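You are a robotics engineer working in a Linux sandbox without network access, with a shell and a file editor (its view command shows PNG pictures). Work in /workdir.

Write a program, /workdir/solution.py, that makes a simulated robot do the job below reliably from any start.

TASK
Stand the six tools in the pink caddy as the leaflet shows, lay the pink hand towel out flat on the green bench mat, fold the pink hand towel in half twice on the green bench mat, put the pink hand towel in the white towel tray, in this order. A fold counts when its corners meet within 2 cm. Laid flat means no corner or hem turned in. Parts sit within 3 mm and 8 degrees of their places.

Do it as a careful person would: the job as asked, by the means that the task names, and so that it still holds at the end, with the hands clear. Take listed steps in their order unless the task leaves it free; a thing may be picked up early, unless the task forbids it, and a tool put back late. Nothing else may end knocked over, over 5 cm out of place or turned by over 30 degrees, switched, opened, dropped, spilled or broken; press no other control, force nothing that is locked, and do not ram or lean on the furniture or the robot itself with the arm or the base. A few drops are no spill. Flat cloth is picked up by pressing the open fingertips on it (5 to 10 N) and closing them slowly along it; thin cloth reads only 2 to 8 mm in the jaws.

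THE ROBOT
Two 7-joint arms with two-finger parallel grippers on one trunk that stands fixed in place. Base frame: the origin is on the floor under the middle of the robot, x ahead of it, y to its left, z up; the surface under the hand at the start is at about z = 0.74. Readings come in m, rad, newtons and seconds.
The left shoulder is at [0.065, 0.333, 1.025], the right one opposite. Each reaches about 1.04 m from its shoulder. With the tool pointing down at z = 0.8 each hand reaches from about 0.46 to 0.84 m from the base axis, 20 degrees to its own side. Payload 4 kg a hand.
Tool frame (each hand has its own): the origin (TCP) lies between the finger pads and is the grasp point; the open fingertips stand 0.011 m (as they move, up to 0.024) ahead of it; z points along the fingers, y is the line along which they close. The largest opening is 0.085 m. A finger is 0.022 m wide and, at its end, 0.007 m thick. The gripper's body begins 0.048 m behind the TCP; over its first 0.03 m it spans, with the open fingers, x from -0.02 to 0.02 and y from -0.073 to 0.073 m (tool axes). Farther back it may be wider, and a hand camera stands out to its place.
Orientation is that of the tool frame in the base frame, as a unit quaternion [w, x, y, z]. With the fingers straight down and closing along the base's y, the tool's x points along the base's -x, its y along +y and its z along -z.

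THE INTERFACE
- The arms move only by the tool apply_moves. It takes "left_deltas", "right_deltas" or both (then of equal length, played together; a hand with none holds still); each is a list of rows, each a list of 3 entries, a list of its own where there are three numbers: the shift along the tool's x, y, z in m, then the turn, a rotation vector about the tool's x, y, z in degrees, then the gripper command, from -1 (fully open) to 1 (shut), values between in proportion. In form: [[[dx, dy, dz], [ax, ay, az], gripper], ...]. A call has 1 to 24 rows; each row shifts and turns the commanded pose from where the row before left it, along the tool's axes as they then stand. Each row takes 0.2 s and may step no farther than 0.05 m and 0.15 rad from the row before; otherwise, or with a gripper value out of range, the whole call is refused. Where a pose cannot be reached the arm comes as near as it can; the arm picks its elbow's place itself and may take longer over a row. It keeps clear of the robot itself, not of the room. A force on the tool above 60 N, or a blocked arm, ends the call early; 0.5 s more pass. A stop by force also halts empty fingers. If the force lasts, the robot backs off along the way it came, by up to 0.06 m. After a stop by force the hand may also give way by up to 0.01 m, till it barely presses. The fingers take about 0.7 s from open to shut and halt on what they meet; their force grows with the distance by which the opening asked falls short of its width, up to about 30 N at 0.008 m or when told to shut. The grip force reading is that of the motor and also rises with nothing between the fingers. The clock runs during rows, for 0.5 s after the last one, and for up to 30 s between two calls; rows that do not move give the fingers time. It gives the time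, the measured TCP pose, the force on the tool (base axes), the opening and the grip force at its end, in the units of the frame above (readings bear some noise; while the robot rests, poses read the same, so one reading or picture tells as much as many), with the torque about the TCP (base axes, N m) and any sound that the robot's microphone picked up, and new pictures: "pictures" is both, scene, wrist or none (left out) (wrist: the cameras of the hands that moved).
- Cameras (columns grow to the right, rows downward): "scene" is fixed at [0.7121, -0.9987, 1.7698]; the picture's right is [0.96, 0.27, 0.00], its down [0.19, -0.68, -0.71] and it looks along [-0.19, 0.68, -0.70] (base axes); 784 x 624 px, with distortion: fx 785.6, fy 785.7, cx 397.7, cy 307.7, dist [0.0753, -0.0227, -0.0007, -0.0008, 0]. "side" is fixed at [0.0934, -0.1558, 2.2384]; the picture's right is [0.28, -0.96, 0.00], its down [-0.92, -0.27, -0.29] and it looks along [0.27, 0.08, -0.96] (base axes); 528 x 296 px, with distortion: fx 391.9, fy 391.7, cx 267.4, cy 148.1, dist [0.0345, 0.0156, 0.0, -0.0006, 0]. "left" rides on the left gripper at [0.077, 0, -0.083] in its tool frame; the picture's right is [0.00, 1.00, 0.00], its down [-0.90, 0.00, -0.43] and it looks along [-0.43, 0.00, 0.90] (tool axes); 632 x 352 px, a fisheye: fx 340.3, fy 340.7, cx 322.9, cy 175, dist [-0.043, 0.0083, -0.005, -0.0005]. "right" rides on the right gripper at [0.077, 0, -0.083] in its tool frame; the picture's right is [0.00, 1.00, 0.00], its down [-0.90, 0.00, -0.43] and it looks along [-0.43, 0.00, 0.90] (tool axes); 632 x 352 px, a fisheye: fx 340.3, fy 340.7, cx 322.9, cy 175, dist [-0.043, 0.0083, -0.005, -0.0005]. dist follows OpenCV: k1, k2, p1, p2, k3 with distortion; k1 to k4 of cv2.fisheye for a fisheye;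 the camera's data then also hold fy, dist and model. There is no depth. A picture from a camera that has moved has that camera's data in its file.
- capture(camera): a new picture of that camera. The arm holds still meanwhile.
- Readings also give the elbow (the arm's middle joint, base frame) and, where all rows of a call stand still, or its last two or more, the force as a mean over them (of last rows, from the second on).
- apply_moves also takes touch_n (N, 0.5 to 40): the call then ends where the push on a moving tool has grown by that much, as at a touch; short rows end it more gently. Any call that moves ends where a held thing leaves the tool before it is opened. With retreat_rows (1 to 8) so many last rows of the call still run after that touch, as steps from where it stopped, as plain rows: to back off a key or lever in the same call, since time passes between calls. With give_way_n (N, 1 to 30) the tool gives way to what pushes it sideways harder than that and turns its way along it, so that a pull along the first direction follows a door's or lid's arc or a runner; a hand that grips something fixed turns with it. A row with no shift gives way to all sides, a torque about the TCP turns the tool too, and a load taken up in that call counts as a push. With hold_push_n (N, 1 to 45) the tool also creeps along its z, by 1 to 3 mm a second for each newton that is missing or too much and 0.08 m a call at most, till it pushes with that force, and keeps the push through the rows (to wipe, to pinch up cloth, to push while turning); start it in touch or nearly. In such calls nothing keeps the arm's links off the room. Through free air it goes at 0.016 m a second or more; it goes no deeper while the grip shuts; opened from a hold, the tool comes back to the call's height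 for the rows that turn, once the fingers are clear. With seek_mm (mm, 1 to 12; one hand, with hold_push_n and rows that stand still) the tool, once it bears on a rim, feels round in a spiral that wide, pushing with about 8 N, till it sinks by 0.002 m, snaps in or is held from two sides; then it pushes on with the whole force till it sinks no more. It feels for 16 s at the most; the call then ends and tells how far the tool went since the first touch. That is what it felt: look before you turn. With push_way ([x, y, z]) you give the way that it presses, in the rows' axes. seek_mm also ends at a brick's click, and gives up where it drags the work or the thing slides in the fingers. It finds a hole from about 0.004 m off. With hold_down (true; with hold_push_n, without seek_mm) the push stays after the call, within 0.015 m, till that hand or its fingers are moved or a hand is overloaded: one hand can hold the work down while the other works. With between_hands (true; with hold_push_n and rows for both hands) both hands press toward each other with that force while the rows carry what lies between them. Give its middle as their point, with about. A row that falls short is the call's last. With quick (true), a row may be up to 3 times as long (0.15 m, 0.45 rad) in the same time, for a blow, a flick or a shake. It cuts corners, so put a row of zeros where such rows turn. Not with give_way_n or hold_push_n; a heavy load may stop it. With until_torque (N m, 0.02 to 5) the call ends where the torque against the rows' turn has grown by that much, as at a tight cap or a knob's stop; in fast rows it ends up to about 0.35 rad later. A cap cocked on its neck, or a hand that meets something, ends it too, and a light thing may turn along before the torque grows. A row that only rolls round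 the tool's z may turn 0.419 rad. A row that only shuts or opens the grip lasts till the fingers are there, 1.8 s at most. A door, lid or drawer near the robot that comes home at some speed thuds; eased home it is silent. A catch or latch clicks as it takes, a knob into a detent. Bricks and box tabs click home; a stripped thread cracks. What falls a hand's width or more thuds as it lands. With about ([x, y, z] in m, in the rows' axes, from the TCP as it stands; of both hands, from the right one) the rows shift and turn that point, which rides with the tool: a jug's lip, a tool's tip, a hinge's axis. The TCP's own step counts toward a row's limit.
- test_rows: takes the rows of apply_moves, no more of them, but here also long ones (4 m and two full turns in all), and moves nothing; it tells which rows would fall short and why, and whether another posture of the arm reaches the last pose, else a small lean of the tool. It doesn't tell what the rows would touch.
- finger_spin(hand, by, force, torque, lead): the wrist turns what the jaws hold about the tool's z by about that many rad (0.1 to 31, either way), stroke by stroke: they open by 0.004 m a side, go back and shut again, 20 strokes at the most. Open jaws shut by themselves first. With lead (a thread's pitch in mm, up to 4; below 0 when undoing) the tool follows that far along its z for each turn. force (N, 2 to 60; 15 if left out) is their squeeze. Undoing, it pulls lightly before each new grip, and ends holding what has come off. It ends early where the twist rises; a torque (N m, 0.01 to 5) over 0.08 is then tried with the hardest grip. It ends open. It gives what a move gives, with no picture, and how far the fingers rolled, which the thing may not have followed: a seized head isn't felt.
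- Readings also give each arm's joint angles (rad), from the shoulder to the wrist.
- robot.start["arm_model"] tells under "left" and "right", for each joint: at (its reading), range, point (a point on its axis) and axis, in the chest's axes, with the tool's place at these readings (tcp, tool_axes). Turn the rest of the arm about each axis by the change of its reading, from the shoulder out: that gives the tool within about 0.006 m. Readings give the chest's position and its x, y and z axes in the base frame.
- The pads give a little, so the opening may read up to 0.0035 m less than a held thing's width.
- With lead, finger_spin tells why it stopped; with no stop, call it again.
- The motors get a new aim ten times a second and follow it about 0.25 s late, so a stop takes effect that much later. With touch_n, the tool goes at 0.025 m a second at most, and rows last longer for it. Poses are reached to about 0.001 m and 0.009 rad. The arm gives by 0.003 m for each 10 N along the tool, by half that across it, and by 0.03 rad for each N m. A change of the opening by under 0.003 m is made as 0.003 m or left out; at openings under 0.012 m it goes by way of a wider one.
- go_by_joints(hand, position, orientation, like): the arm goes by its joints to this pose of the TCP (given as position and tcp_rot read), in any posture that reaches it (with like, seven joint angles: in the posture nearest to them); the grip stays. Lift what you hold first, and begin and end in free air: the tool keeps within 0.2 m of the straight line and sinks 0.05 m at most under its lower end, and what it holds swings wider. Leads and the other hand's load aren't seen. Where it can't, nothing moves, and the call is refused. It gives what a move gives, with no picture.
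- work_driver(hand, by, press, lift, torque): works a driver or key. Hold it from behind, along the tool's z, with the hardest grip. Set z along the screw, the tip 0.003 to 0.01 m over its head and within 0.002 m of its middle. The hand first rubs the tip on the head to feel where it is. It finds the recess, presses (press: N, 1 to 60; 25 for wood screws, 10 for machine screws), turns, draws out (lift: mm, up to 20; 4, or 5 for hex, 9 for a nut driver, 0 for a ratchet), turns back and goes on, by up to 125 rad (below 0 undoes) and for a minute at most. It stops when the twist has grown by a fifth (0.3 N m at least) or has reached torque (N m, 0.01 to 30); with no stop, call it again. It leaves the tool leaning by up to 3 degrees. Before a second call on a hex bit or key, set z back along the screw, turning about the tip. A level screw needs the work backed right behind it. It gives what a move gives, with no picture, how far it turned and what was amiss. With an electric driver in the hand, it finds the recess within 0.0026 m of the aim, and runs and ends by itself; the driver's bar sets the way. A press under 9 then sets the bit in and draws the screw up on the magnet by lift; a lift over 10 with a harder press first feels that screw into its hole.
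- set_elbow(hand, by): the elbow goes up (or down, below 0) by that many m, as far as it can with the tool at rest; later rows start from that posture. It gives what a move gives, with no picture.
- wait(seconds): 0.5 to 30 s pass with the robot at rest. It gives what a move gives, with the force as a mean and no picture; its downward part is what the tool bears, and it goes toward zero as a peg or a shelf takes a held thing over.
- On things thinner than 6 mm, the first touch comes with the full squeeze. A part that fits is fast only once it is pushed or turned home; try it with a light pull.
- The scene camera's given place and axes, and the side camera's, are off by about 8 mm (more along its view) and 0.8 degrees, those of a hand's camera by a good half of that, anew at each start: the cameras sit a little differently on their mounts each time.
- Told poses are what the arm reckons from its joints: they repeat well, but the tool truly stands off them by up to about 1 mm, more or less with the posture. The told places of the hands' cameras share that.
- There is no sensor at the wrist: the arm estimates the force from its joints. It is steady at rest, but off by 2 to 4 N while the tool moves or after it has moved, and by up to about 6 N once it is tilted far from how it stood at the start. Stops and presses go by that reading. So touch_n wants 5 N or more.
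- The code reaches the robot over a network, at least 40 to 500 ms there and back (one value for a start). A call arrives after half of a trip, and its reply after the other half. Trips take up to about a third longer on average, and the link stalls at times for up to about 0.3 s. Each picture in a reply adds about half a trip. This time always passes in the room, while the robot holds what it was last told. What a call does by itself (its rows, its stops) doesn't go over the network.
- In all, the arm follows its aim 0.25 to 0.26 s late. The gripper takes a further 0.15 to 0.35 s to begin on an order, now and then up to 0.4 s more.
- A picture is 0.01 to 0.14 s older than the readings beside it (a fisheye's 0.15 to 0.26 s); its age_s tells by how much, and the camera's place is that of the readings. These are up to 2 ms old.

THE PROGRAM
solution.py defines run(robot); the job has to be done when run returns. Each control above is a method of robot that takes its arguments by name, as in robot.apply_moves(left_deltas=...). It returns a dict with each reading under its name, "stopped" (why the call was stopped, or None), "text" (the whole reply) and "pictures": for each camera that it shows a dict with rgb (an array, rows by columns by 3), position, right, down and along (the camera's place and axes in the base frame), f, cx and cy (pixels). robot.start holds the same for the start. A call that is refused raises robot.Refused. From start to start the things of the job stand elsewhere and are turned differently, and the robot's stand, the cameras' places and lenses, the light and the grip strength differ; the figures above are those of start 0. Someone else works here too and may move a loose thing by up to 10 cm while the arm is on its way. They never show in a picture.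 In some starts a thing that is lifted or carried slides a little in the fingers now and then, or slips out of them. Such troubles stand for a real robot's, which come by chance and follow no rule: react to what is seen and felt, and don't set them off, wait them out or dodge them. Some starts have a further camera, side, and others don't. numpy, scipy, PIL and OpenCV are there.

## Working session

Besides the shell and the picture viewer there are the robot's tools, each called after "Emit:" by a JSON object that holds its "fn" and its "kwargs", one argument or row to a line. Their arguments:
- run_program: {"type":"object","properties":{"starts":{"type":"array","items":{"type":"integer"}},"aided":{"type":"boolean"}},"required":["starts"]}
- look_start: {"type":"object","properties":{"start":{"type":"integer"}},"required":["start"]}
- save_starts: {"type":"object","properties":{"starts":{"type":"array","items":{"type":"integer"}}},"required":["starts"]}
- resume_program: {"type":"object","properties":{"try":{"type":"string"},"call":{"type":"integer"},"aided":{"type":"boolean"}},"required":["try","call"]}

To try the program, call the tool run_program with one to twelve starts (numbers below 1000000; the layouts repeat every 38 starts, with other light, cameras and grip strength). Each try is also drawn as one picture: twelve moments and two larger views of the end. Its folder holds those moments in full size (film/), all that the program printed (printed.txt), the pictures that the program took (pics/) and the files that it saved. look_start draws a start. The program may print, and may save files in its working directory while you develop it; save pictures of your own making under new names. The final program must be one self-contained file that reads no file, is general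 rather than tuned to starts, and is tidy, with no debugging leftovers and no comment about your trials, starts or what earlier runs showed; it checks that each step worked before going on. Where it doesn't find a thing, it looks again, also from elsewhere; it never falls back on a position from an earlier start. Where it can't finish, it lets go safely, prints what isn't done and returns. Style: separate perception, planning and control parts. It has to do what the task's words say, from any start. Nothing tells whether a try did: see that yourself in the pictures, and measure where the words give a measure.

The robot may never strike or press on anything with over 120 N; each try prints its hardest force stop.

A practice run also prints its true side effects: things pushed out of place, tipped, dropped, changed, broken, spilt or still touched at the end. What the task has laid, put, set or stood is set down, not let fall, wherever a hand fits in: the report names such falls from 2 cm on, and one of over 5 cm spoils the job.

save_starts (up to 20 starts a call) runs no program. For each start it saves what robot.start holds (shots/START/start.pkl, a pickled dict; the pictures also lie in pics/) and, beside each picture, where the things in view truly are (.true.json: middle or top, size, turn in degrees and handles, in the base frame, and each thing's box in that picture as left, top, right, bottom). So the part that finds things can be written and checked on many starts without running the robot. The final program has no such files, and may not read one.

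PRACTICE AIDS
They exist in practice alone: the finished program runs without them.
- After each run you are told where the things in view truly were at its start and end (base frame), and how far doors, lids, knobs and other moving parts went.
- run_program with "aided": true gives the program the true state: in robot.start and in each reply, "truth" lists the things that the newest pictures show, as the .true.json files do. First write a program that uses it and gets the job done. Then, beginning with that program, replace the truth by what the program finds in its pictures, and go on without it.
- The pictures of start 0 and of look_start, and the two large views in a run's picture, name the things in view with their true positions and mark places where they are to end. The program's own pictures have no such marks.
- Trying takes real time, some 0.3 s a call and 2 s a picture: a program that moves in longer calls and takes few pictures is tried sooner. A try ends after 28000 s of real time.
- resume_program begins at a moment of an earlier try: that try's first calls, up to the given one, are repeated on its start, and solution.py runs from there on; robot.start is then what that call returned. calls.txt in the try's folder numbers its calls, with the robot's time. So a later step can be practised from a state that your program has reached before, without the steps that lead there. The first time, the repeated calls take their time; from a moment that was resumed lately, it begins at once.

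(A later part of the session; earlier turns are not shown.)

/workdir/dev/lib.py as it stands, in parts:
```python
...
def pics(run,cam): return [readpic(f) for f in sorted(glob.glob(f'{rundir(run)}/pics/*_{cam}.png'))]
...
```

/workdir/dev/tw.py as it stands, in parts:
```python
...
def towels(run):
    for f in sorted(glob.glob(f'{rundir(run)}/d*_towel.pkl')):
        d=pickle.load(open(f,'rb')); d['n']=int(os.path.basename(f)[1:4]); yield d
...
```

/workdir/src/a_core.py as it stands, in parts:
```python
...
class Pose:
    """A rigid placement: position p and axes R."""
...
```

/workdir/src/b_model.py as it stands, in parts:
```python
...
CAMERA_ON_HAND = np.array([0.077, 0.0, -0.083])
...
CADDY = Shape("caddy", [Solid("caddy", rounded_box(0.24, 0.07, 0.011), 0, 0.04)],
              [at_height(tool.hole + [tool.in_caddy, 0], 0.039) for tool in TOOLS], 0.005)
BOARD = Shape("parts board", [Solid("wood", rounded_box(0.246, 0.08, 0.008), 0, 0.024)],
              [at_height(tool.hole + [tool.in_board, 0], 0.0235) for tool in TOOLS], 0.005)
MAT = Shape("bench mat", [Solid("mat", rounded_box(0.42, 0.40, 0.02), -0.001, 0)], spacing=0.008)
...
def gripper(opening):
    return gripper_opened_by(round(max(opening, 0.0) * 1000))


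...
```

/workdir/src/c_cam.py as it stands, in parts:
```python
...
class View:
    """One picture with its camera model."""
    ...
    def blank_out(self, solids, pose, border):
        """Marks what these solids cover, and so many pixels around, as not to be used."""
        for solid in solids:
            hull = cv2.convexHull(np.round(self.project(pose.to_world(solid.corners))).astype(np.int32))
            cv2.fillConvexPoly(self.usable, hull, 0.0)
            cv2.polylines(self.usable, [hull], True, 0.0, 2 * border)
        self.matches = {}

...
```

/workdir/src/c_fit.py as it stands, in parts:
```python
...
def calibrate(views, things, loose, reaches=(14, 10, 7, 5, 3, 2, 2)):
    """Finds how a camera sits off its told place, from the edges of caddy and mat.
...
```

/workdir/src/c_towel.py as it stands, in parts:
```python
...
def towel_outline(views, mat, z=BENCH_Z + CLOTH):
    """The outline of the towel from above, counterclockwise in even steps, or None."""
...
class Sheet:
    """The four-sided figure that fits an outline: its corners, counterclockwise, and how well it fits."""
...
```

```bash
cd /workdir && cat dev/lib.py dev/tw.py | head -70; ls runs/043_start4/pics | head -30; grep -n "MAT = \|^def bench_chart\|class Chart" -A12 src/b_model.py src/c_find.py | head -90
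```

```text
import json,glob,pickle,sys,os,time
sys.path.insert(0,'/workdir/dev')
for _f in open('/workdir/dev/parts.txt').read().split(): exec(compile(open(f'/workdir/src/{_f}.py').read(),_f,'exec'))
from mont import mont,load
from tab import truth
np.set_printoptions(precision=4,suppress=True,linewidth=200)
def rundir(run): return glob.glob(f'/workdir/runs/{run}')[0]
def readpic(f):
    d=json.load(open(f[:-4]+'.json')); d['rgb']=cv2.imread(f)[...,::-1].copy(); d['file']=f; return d
def pic(run,name): return readpic(f'{rundir(run)}/pics/{name}.png')
def pics(run,cam): return [readpic(f) for f in sorted(glob.glob(f'{rundir(run)}/pics/*_{cam}.png'))]
def ortho(v,o,ax,ay,w,h,res):
    g=np.array(o)+np.arange(w)[None,:,None]*res*np.array(ax)+np.arange(h)[:,None,None]*res*np.array(ay)
    uv=v.project(g).astype(np.float32); return cv2.remap(v.rgb,uv[...,0],uv[...,1],cv2.INTER_LINEAR)
def save(ims,cols=1,name='v'):
    if not isinstance(ims,list): ims=[ims]
    cv2.imwrite(f'/workdir/view/{name}.png',mont([i[...,::-1] for i in ims],cols))
exec(open('/workdir/dev/L.py').read())
def towels(run):
    for f in sorted(glob.glob(f'{rundir(run)}/d*_towel.pkl')):
        d=pickle.load(open(f,'rb')); d['n']=int(os.path.basename(f)[1:4]); yield d
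def topview(run,d,res=0.0014,W=340,H=340):
    v=mkview(d['view']); m=d['things']['bench mat'][0]; o=m+[0.235,0.24,0.003]
    im=ortho(v,o,[0,-1,0],[-1,0,0],W,H,res); f=lambda c:(int((o[1]-c[1])/res),int((o[0]-c[0])/res))
    for k,c in enumerate((d['truth'].get('pink hand towel') or {}).get('own_corners',[])): cv2.circle(im,f(c),3,(0,255,255),1); cv2.putText(im,str(k),(f(c)[0]+4,f(c)[1]),0,0.4,(255,255,0),1)
    nxt=[g for g in sorted(glob.glob(f'{rundir(run)}/d*_carry.pkl')) if 0<=int(os.path.basename(g)[1:4])-d['n']<3][:1]
    for g in nxt:
        for h,P in pickle.load(open(g,'rb'))['holds'].items():
            P=Pose(*P)
            for sg in(-1,1): cv2.polylines(im,[np.array([f(P.to_world([x,sg*y,0.023])) for x,y in((-.011,.025),(.011,.025),(.011,.032),(-.011,.032))])],True,(0,0,0) if h=='left' else (0,0,255))
    cv2.putText(im,f"{run[4:]} #{d['n']} {(d['truth'].get('pink hand towel') or {}).get('lies_open')}",(3,14),0,0.5,(0,0,0),2)
    return im
if __name__=='__main__':
    rows=[[topview(r,d) for d in towels(r)] for r in sys.argv[1:]]; n=min(6,max(map(len,rows)))
    save([im for r in rows for im in r+[np.zeros_like(r[0])]*(-len(r)%n)],n)
000_left.json
000_left.png
000_right.json
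000_right.png
000_scene.json
000_scene.png
000_side.json
000_side.png
005_left.json
005_left.png
007_left.json
007_left.png
010_left.json
010_left.png
013_left.json
013_left.png
017_left.json
017_left.png
048_left.json
048_left.png
076_left.json
076_left.png
079_left.json
079_left.png
104_left.json
104_left.png
106_left.json
106_left.png
127_left.json
127_left.png
src/b_model.py:207:MAT = Shape("bench mat", [Solid("mat", rounded_box(0.42, 0.40, 0.02), -0.001, 0)], spacing=0.008)
src/b_model.py-208-TRAY = Shape("towel tray", [Solid("white", rounded_box(0.215, 0.265, 0.02), 0, 0.03)], spacing=0.008)
src/b_model.py-209-
src/b_model.py-210-# The fixed furniture, and the space in which the leaflet may stand, in the mat's frame.
src/b_model.py-211-BENCH_FRONT = -0.238
src/b_model.py-212-FURNITURE = Shape("furniture", [block((-1.0, 1.0), (0.62, 0.7), (-0.7, 1.5)),
src/b_model.py-213-                                block((0.245, 0.6), (-0.7, 0.7), (0.62, 1.5))])
src/b_model.py-214-LEAFLET_SPACE = Shape("leaflet", [block((0.175, 0.4), (-0.28, 0.36), (0, 0.27), lean=(0.1, 0))])
src/b_model.py-215-ROBOT_STAND = Shape("stand", [block((-0.3, 0.14), (-0.6, 0.6), (0.5, 0.875))])
src/b_model.py-216-
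src/b_model.py-217-
src/b_model.py-218-def socket(tool, holder, holder_pose):
src/b_model.py-219-    """Where the tool stands in the caddy or in the board."""
--
src/c_find.py:6:class Chart:
src/c_find.py-7-    """A grid over a part of the bench; rows run along x, columns along y."""
src/c_find.py-8-
src/c_find.py-9-    def __init__(self, low, high, cell):
src/c_find.py-10-        self.low, self.cell = np.array(low[:2], float), cell
src/c_find.py-11-        self.xy = np.moveaxis(np.mgrid[low[0]:high[0]:cell, low[1]:high[1]:cell], 0, -1)
src/c_find.py-12-
src/c_find.py-13-    def index(self, xy):
src/c_find.py-14-        """Column and row of places on the bench."""
src/c_find.py-15-        return ((np.asarray(xy)[..., :2] - self.low) / self.cell)[..., ::-1]
src/c_find.py-16-
src/c_find.py-17-    def place(self, index):
src/c_find.py-18-        return self.low + np.asarray(index, float)[..., ::-1] * self.cell
--
src/c_find.py:25:def bench_chart(mat, cell):
src/c_find.py-26-    return Chart(mat.p[:2] + [BENCH_FRONT - 0.02, -0.75], mat.p[:2] + [0.26, 0.63], cell)
src/c_find.py-27-
src/c_find.py-28-
src/c_find.py-29-def off_footprint(shape, pose, xy):
src/c_find.py-30-    """How far places on the bench lie outside an upright thing's footprint; below 0 inside."""
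src/c_find.py-31-    solid = shape.solids[0]
src/c_find.py-32-    return (pose.to_local(at_height(xy, 0.0))[..., :2] @ solid.normals[:-2, :2].T - solid.offsets[:-2]).max(axis=-1)
src/c_find.py-33-
src/c_find.py-34-
src/c_find.py-35-def best_stamp(shape, evidence, chart, yaws, band, ring):
src/c_find.py-36-    """Where the footprint has most evidence in a band inside its rim and least in a ring outside.
src/c_find.py-37-
```

```bash
cd /workdir && cat > dev/t17.py <<'P'
exec(open('/workdir/dev/tw.py').read().split("if __name__")[0])
for run in sys.argv[1:]:
    ds=[d for d in towels(run) if d['truth']['pink hand towel']['lies_open']==1.0]
    if not ds: continue
    d=ds[0]; P=pics(run,'left'); g=View(P[0]).grey; T=np.array(d['truth']['pink hand towel']['own_corners'])[:,:2]
    def mk(p,me=None):
        v=View(p,me,g); R=v.told.R@np.array([[0,1,0],[-.9,0,-.43],[-.43,0,.9]]); u,_,w=np.linalg.svd(R); R=u@w
        v.blank_out(gripper(.085).solids[:6],Pose(v.told.p-R@CAMERA_ON_HAND,R),16 if me is None else 3); return v
    th={s:Pose(*d['things'][s.name]) for s in (MAT,CADDY,BOARD)}; out=[]
    for idx in ((2,3,4),(1,2,3,4),(2,3,4,5),(1,2,3,4,5)):
        e,poses,fit=calibrate([mk(P[i]) for i in idx],th,[CADDY,MAT])
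        S=Sheet(towel_outline([mk(d['view'][0],e)],th[MAT])).corners
        dd=np.array([S[np.linalg.norm(S-t,axis=1).argmin()]-t for t in T]).mean(0)*1e3
        c=(poses[CADDY].p[:2]-d['truth']['manicure caddy']['centre'][:2])*1e3
        out.append('%+.1f,%+.1f (%+.1f,%+.1f)'%(*dd,*c))
    print(run,' | '.join(out),'mat',((poses[MAT].p[:2]-d['truth']['green bench mat']['top'][:2])*1e3).round(1),flush=True)
P
(python dev/t17.py 043_start{1,4,5,7,8,12} > /tmp/a.txt & python dev/t17.py 043_start{13,20,22,24,26,27} > /tmp/b.txt; wait); cat /tmp/a.txt /tmp/b.txt
```

```text
043_start1 +1.1,-0.1 (-0.4,-0.5) | +1.3,-0.4 (-0.4,-0.5) | +0.6,-0.9 (-0.4,-0.5) | +1.1,-1.0 (-0.4,-0.4) mat [-0.2 -1.1]
043_start4 +5.1,-0.2 (+1.3,+0.6) | +3.6,+0.1 (+1.3,+0.7) | +5.2,-0.5 (+1.2,+0.7) | +3.7,-0.2 (+1.3,+0.7) mat [ 1.5 -0.3]
043_start5 +5.0,-0.5 (-0.2,+0.0) | +3.0,-1.0 (-0.2,+0.2) | +4.1,-2.0 (-0.2,+0.1) | +3.2,-1.8 (-0.2,+0.1) mat [-0.1 -0.9]
043_start7 +4.0,+2.8 (+0.5,+2.2) | +2.8,+1.4 (+0.6,+2.3) | +4.2,+0.4 (+0.5,+2.2) | +2.6,+1.2 (+0.6,+2.3) mat [1.4 1.7]
043_start8 +1.2,-2.6 (+1.2,-1.1) | +0.1,-1.6 (+1.4,-0.9) | +1.9,-3.1 (+1.3,-1.1) | -0.6,-2.4 (+1.4,-0.9) mat [ 1.4 -1.4]
043_start12 +0.7,-0.1 (+0.6,-0.5) | +2.2,-0.1 (+0.7,-0.6) | +2.7,-0.6 (+0.6,-0.6) | +2.4,-0.2 (+0.6,-0.7) mat [ 0.3 -0.6]
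043_start13 +4.6,+1.0 (+0.4,-1.3) | +3.5,+2.9 (+0.5,-1.3) | +4.8,+1.1 (+0.4,-1.3) | +2.8,+2.0 (+0.4,-1.3) mat [ 0.3 -0.7]
043_start20 +5.8,+2.0 (+0.8,-0.6) | +3.0,+2.6 (+0.8,-0.5) | +6.6,+0.9 (+0.8,-0.6) | +3.2,+1.6 (+0.8,-0.4) mat [ 1.7 -0.9]
043_start22 +0.1,+4.6 (+0.2,+0.6) | +0.4,+4.9 (+0.2,+0.6) | +0.3,+2.6 (+0.2,+0.7) | -1.2,+3.5 (+0.3,+0.7) mat [-0.2  0.9]
043_start24 -1.0,-1.9 (-0.1,-1.4) | -2.3,-3.4 (-0.1,-1.3) | -1.4,-3.2 (-0.0,-1.4) | -2.5,-2.9 (-0.1,-1.3) mat [-1.5 -2.1]
043_start26 +1.6,+0.6 (-0.1,-0.0) | +0.9,+2.3 (-0.1,-0.0) | +1.8,+0.0 (-0.2,+0.0) | +0.2,+1.3 (-0.1,-0.0) mat [-0.5  0.1]
043_start27 +2.3,-0.7 (-0.1,-0.6) | +1.7,-1.9 (-0.1,-0.5) | +2.1,-1.7 (-0.1,-0.6) | +1.5,-1.5 (-0.1,-0.6) mat [-0.5 -1.2]
```

```bash
cd /workdir && ls src dev && wc -l src/*.py && cat dev/build.sh && cat src/a_core.py src/b_model.py
```

```text
dev:
L.py
all.sh
build.sh
cal005.pkl
cheat.py
col.py
crop.py
ed.py
fc.py
film.py
fitcad.py
hooks.py
lg.sh
lib.py
mont.py
nofit.py
ovl.py
parts.txt
prof.py
res.py
sc.py
sh3.sh
show.py
skip.py
st.py
t1.py
t10.py
t11.py
t12.py
t13.py
t14.py
t15.py
t16.py
t17.py
t2.py
t3.py
t4.py
t5.py
t6.py
t7.py
t8.py
t9.py
t_kin.py
tab.py
tf.py
tl.sh
tw.py
var.py
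x1.py
x2.py
x3.py
x4.py
x5.py
x6.py
x_base.py
x_cam.py
x_ctl.py
x_kin.py

src:
a_core.py
b_model.py
b_model0.py
c_cam.py
c_find.py
c_fit.py
c_towel.py
d_cloth.py
d_kin.py
d_plan.py
e_rig.py
e_tools.py
e_towel.py
f_run.py
   111 src/a_core.py
   253 src/b_model.py
     1 src/b_model0.py
   103 src/c_cam.py
   173 src/c_find.py
   151 src/c_fit.py
   123 src/c_towel.py
   378 src/d_cloth.py
    99 src/d_kin.py
   268 src/d_plan.py
   182 src/e_rig.py
   233 src/e_tools.py
   172 src/e_towel.py
    10 src/f_run.py
  2257 total
#!/bin/bash
# build.sh [extra dev files...]
cd /workdir; for f in $(cat dev/parts.txt); do cat src/$f.py; done > solution.py
for f in "$@"; do cat dev/$f.py >> solution.py; done
python3 -m py_compile solution.py && wc -l solution.py
"""Fills the manicure caddy, then spreads the hand towel, folds it twice and puts it in the tray.

The file has four parts: models of the things, perception (pictures to poses), planning (poses to
grasps and arm postures) and control (moves, and the checked steps of the job).
"""
import functools
import itertools
import math
from dataclasses import dataclass, field

import cv2
import numpy as np
from scipy import ndimage
from scipy.optimize import least_squares
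from scipy.spatial.transform import Rotation

# ======================================================================================
# Geometry
# ======================================================================================

HANDS = ("left", "right")
UP = np.array([0.0, 0.0, 1.0])
TOOL_DOWN = np.diag([-1.0, 1.0, -1.0])


def rot(axis, degrees):
    """Rotation matrix about 'x', 'y', 'z' or a vector."""
    if isinstance(axis, str):
        axis = np.eye(3)["xyz".index(axis)]
    return Rotation.from_rotvec(unit(axis) * math.radians(degrees)).as_matrix()


def unit(v):
    v = np.asarray(v, float)
    return v / (np.linalg.norm(v, axis=-1, keepdims=True) + 1e-12)


def at_height(xy, z):
    xy = np.asarray(xy, float)[..., :2]
    return np.concatenate([xy, np.full(xy.shape[:-1] + (1,), z)], axis=-1)


def heading(v):
    return math.degrees(math.atan2(v[1], v[0]))


def direction(degrees):
    return np.array([math.cos(math.radians(degrees)), math.sin(math.radians(degrees))])


def wrap(degrees, period=360.0):
    return (degrees + period / 2) % period - period / 2


def hand_axes(yaw, pitch=0.0):
    """Fingers down, turned by yaw; a pitch above 0 points them toward the camera's side."""
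    return rot("z", yaw) @ TOOL_DOWN @ rot("y", pitch)


class Pose:
    """A rigid placement: position p and axes R."""

    def __init__(self, p, R=None):
        self.p = np.array(p, float)
        self.R = np.eye(3) if R is None else np.array(R, float)

    def __matmul__(self, other):
        return Pose(self.p + self.R @ other.p, self.R @ other.R)

    def inverse(self):
        return Pose(-self.R.T @ self.p, self.R.T)

    def to_world(self, points):
        return np.asarray(points, float) @ self.R.T + self.p

    def to_local(self, points):
        return (np.asarray(points, float) - self.p) @ self.R

    def shifted(self, by):
        return Pose(self.p + by, self.R)

    def raised(self, by):
        return self.shifted(UP * by)

    def nudged(self, twist):
        """Shifted by twist[:3] and turned by twist[3:], both along its own axes."""
        return self @ Pose(twist[:3], Rotation.from_rotvec(twist[3:]).as_matrix())

    def turn_to(self, other):
        return Rotation.from_matrix(self.R.T @ other.R).as_rotvec()

    def toward(self, other, share):
        turn = Rotation.from_rotvec(self.turn_to(other) * share).as_matrix()
        return Pose(self.p + (other.p - self.p) * share, self.R @ turn)

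    @property
    def yaw(self):
        return heading(self.R[:, 0])


def upright(xy, z, yaw):
    return Pose(at_height(xy, z), rot("z", yaw))


class Setback(Exception):
    """A step did not work out."""


class NoWay(Setback):
    """A hand cannot get to a place; it has not moved."""



# ======================================================================================
# Models: the sizes and colours of the robot and of the things
# ======================================================================================

UPPER_ARM, FOREARM, TCP_TO_WRIST = 0.4208, 0.3144, 0.3095
FULL_OPENING = 0.085
CAMERA_ON_HAND = np.array([0.077, 0.0, -0.083])
BENCH_Z = 0.74
TOWEL_LENGTH, TOWEL_WIDTH, CLOTH = 0.357, 0.278, 0.003
BOARD_FLOOR, CADDY_FLOOR, TRAY_FLOOR, SOCKET_DEPTH = 0.004, 0.012, 0.004, 0.028

# Ranges of hue (degrees), saturation and lightness (1 for the grey bench top).
COLOURS = {
    "mat": ((136, 172), (0.14, 0.6), (0.15, 1.7)),
    "towel": ((-36, -7), (0.25, 1.1), (0.1, 2.0)),
    "washed-out towel": ((-62, -22), (0.1, 0.34), (0.9, 2.0)),
    "caddy": ((-5, 20), (0.12, 0.42), (0.4, 2.2)),
    "wood": ((29, 46), (0.24, 0.64), (0.35, 1.8)),
    "amber": ((34.5, 52), (0.63, 1.1), (0.25, 1.9)),
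    "orange": ((16, 33.5), (0.6, 1.1), (0.25, 1.9)),
    "purple": ((-102, -50), (0.28, 1.1), (0.05, 2.2)),
    "green": ((56, 128), (0.42, 1.1), (0.1, 1.0)),
    "teal": ((52, 178), (0.14, 0.75), (0.1, 0.9)),
    "glass": ((60, 205), (0.04, 0.16), (0.5, 2.0)),
    "bristle": ((-4, 29), (0.11, 0.55), (0.3, 1.8)),
    "black": (None, (-1.0, 1.1), (-1.0, 0.33)),
    "white": (None, (-1.0, 0.23), (0.55, 2.5)),
}


def ellipse(a, b, count=20):
    t = np.arange(count) * 2 * math.pi / count
    return np.c_[a * np.cos(t), b * np.sin(t)]


def circle(diameter):
    return ellipse(diameter / 2, diameter / 2)


def rounded_box(length, width, radius, count=4):
    corners = []
    for k, signs in enumerate([(1, 1), (-1, 1), (-1, -1), (1, -1)]):
        centre = np.array(signs) * [length / 2 - radius, width / 2 - radius]
        corners += [centre + radius * direction(90 * k + t) for t in np.linspace(0, 90, count)]
    return np.array(corners)


def box(length, width):
    return np.array([(1, 1), (-1, 1), (-1, -1), (1, -1)]) * [length / 2, width / 2]


def hexagon(across_flats):
    return np.array([across_flats / math.sqrt(3) * direction(30 + 60 * k) for k in range(6)])


def triangle(to_side, to_tip):
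    """An even triangle with cut tips; one tip points along +y."""
    half = (2 * to_side - to_tip) / math.sqrt(3)
    return np.array([to_tip * direction(t) + side * half * direction(t + 90)
                     for t in (90, 210, 330) for side in (-1, 1)])


def points_along(starts, ends, spacing):
    """Evenly spread points on straight edges, and the edges' directions there."""
    counts = np.maximum(1, np.round(np.linalg.norm(ends - starts, axis=1) / spacing)).astype(int)
    edge = np.repeat(np.arange(len(counts)), counts)
    share = (np.arange(len(edge)) - np.repeat(np.cumsum(counts) - counts, counts) + 0.5) / counts[edge]
    return starts[edge] + share[:, None] * (ends - starts)[edge], unit(ends - starts)[edge]


class Solid:
    """A convex piece of one colour: a section raised from z0 to z1, at the top scaled and shifted."""

    def __init__(self, colour, section, z0, z1, taper=1.0, lean=(0.0, 0.0)):
        self.colour, self.section, self.z0, self.z1 = colour, section, z0, z1
        low, high = at_height(section, z0), at_height(section * taper + lean, z1)
        n = len(section)
        side = unit(np.cross(np.roll(low, -1, axis=0) - low, high - low))
        self.normals = np.vstack([side, -UP, UP])
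        self.offsets = np.r_[(side * low).sum(axis=1), -z0, z1]
        self.corners = np.r_[low, high]
        self.centre = self.corners.mean(axis=0)
        index = np.arange(n)
        self.starts = np.r_[low, high, low]
        self.ends = np.r_[np.roll(low, -1, axis=0), np.roll(high, -1, axis=0), high]
        self.faces = np.c_[np.r_[index, index, index], np.r_[[n] * n, [n + 1] * n, np.roll(index, 1)]]

    def outline(self, eye, spacing):
        """Points and directions along the edges that bound the piece as seen from the eye."""
        facing = self.normals @ eye > self.offsets
        edges = facing[self.faces[:, 0]] != facing[self.faces[:, 1]]
        return points_along(self.starts[edges], self.ends[edges], spacing)

    def creases(self, eye, spacing):
        """Points and directions along the edges between two sides that are both turned to the eye."""
        facing = self.normals @ unit((eye - self.centre) * [1, 1, 0]) > 0.35
        edges = facing[self.faces].all(axis=1)
        return points_along(self.starts[edges], self.ends[edges], spacing)

    def hides(self, eye, points, swell=0.0):
        """Which of the points have the piece between them and the eye."""
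        start = self.normals @ eye - self.offsets - swell
        rate = (points - eye) @ self.normals.T
        with np.errstate(divide="ignore", invalid="ignore"):
            t = -start / rate
        enter = np.where(rate < 0, t, -np.inf).max(axis=-1)
        leave = np.where(rate >= 0, t, np.inf).min(axis=-1)
        return (enter < leave) & (enter < 1) & (leave > 0)

    def gaps(self, points):
        """How far each point is outside the piece, at the least; below 0 inside."""
        return (points @ self.normals.T - self.offsets).max(axis=-1)


def block(x, y, z, lean=(0.0, 0.0)):
    """A box between the given pairs of bounds."""
    return Solid(None, box(np.ptp(x), np.ptp(y)) + [np.mean(x), np.mean(y)], min(z), max(z), lean=lean)


@dataclass(eq=False)
class Shape:
    """A thing in its own frame: the origin under its middle, z up."""
    name: str
    solids: list
    holes: list = field(default_factory=list)
    spacing: float = 0.002

    @property
    def height(self):
        return max(solid.z1 for solid in self.solids)

    @property
    def footprint(self):
        return self.solids[0].section

    def wireframe(self):
        """Points on all edges, one for each small cell of space that they pass."""
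        points = np.vstack([np.r_[solid.corners, points_along(solid.starts, solid.ends, 0.008)[0]]
                            for solid in self.solids])
        return points[np.unique(np.round(points / 0.005), axis=0, return_index=True)[1]]

    def gaps(self, points):
        return np.min([solid.gaps(points) for solid in self.solids], axis=0)

    def hides(self, eye, points, swell=0.0):
        return np.any([solid.hides(eye, points, swell) for solid in self.solids], axis=0)


@dataclass(eq=False)
class Tool(Shape):
    """A tool, with its sockets and how it is gripped.

    It looks the same again after a turn by its symmetry. Flats are the turns of the hand against
    it at which the pads meet faces; at the turn lying_flat they close level when it lies on its
    side. The fingertips come down to grip_height above its foot, or when it lies to lying_height,
    and it gives by up to squash. Creased is a piece whose sides show different shades.
    """
    hole: np.ndarray = None
    in_caddy: float = 0.0
    in_board: float = 0.0
    symmetry: int = 360
    flats: tuple = (0,)
    lying_flat: int = 0
    grip_height: float = 0.0
    lying_height: float = None
    squash: float = 0.0037
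    creased: Solid = None


ROUND = 30
PEN_SECTION = triangle(0.0055, 0.0101)
BRUSH_HANDLE = Solid("black", hexagon(0.018), 0, 0.058)

# In the order of the leaflet's steps.
TOOLS = [
    Tool("almond oil bottle",
         [Solid("amber", circle(0.026), 0, 0.042), Solid("amber", circle(0.026), 0.042, 0.047, 0.7),
          Solid("amber", circle(0.016), 0.047, 0.08)],
         hole=circle(0.0272), in_caddy=-0.095, in_board=0.0205, symmetry=ROUND, flats=tuple(range(0, 180, ROUND)),
         grip_height=0.051),
    Tool("shine block", [Solid("purple", box(0.024, 0.024), 0, 0.09)],
         hole=box(0.0252, 0.0252), in_caddy=-0.055, in_board=0.1015, symmetry=90, flats=(0, 90),
         grip_height=0.054, squash=0.008),
    Tool("dusting brush",
         [BRUSH_HANDLE, Solid("amber", circle(0.017), 0.058, 0.068),
          Solid("bristle", circle(0.016), 0.068, 0.087, 1.75), Solid("bristle", circle(0.028), 0.087, 0.098, 0.7)],
         hole=hexagon(0.0192), in_caddy=0.0175, in_board=-0.103, symmetry=60, flats=tuple(range(0, 180, 30)),
         lying_flat=30, grip_height=0.07, lying_height=0.031, creased=BRUSH_HANDLE),
    Tool("glass nail file",
         [Solid("teal", box(0.016, 0.004), 0, 0.048), Solid("glass", box(0.016, 0.004), 0.048, 0.124)],
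         hole=box(0.0172, 0.0052), in_caddy=-0.0175, in_board=0.0615, symmetry=180, lying_flat=90, grip_height=0.07),
    Tool("balm stick",
         [Solid("green", ellipse(0.013, 0.008), 0, 0.046), Solid("white", ellipse(0.013, 0.008), 0.046, 0.074)],
         hole=ellipse(0.0136, 0.0086), in_caddy=0.095, in_board=-0.0605, symmetry=180, lying_flat=90,
         grip_height=0.043),
    Tool("corrector pen", [Solid("orange", PEN_SECTION, 0, 0.078), Solid("white", PEN_SECTION, 0.078, 0.112)],
         hole=triangle(0.0061, 0.0107), in_caddy=0.055, in_board=-0.02, symmetry=120, flats=(0, 60, 120),
         lying_flat=90, grip_height=0.062),
]
CADDY = Shape("caddy", [Solid("caddy", rounded_box(0.24, 0.07, 0.011), 0, 0.04)],
              [at_height(tool.hole + [tool.in_caddy, 0], 0.039) for tool in TOOLS], 0.005)
BOARD = Shape("parts board", [Solid("wood", rounded_box(0.246, 0.08, 0.008), 0, 0.024)],
              [at_height(tool.hole + [tool.in_board, 0], 0.0235) for tool in TOOLS], 0.005)
MAT = Shape("bench mat", [Solid("mat", rounded_box(0.42, 0.40, 0.02), -0.001, 0)], spacing=0.008)
TRAY = Shape("towel tray", [Solid("white", rounded_box(0.215, 0.265, 0.02), 0, 0.03)], spacing=0.008)

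# The fixed furniture, and the space in which the leaflet may stand, in the mat's frame.
BENCH_FRONT = -0.238
FURNITURE = Shape("furniture", [block((-1.0, 1.0), (0.62, 0.7), (-0.7, 1.5)),
                                block((0.245, 0.6), (-0.7, 0.7), (0.62, 1.5))])
LEAFLET_SPACE = Shape("leaflet", [block((0.175, 0.4), (-0.28, 0.36), (0, 0.27), lean=(0.1, 0))])
ROBOT_STAND = Shape("stand", [block((-0.3, 0.14), (-0.6, 0.6), (0.5, 0.875))])


def socket(tool, holder, holder_pose):
    """Where the tool stands in the caddy or in the board."""
    return holder_pose @ Pose([tool.in_caddy, 0, CADDY_FLOOR] if holder is CADDY else [tool.in_board, 0, BOARD_FLOOR])


def lying(tool, foot_xy, bearing):
    """The tool on its side on the bench, its top toward the bearing."""
    R = rot("z", bearing) @ rot("y", 90) @ rot("z", -tool.lying_flat)
    return Pose(at_height(foot_xy, BENCH_Z - (tool.solids[0].corners @ R[2]).min()), R)


def fingertip_reach(opening):
    """How far the fingertips stand ahead of the TCP."""
    return 0.024 - 0.013 * (opening / FULL_OPENING) ** 2.4


def gripper(opening):
    return gripper_opened_by(round(max(opening, 0.0) * 1000))


@functools.cache
def gripper_opened_by(millimetres):
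    """Fingers, their links, body, wrist and camera, in the tool frame."""
    half, tip = millimetres / 2000, fingertip_reach(millimetres / 1000)
    solids = []
    for side in (-1, 1):
        solids += [block((-0.011, 0.011), (side * half, side * (half + 0.008)), (tip - 0.018, tip)),
                   block((-0.011, 0.011), (side * half, side * (half + 0.015)), (tip - 0.04, tip - 0.018)),
                   block((-0.02, 0.02), (side * (half + 0.004), side * (half + 0.03)), (-0.048, tip - 0.04))]
    span = min(0.073, half + 0.052)
    return Shape("gripper", solids + [
        block((-0.02, 0.02), (-span, span), (-0.11, -0.048)),
        Solid(None, ellipse(0.046, 0.046, 8), -0.24, -0.078),
        block((-0.055, 0), (-0.017, 0.017), (-0.125, -0.082)),
        block((0.04, 0.102), (-0.015, 0.015), (-0.125, -0.075)),
        block((0.03, 0.082), (-0.047, 0.047), (-0.175, -0.13))])
```

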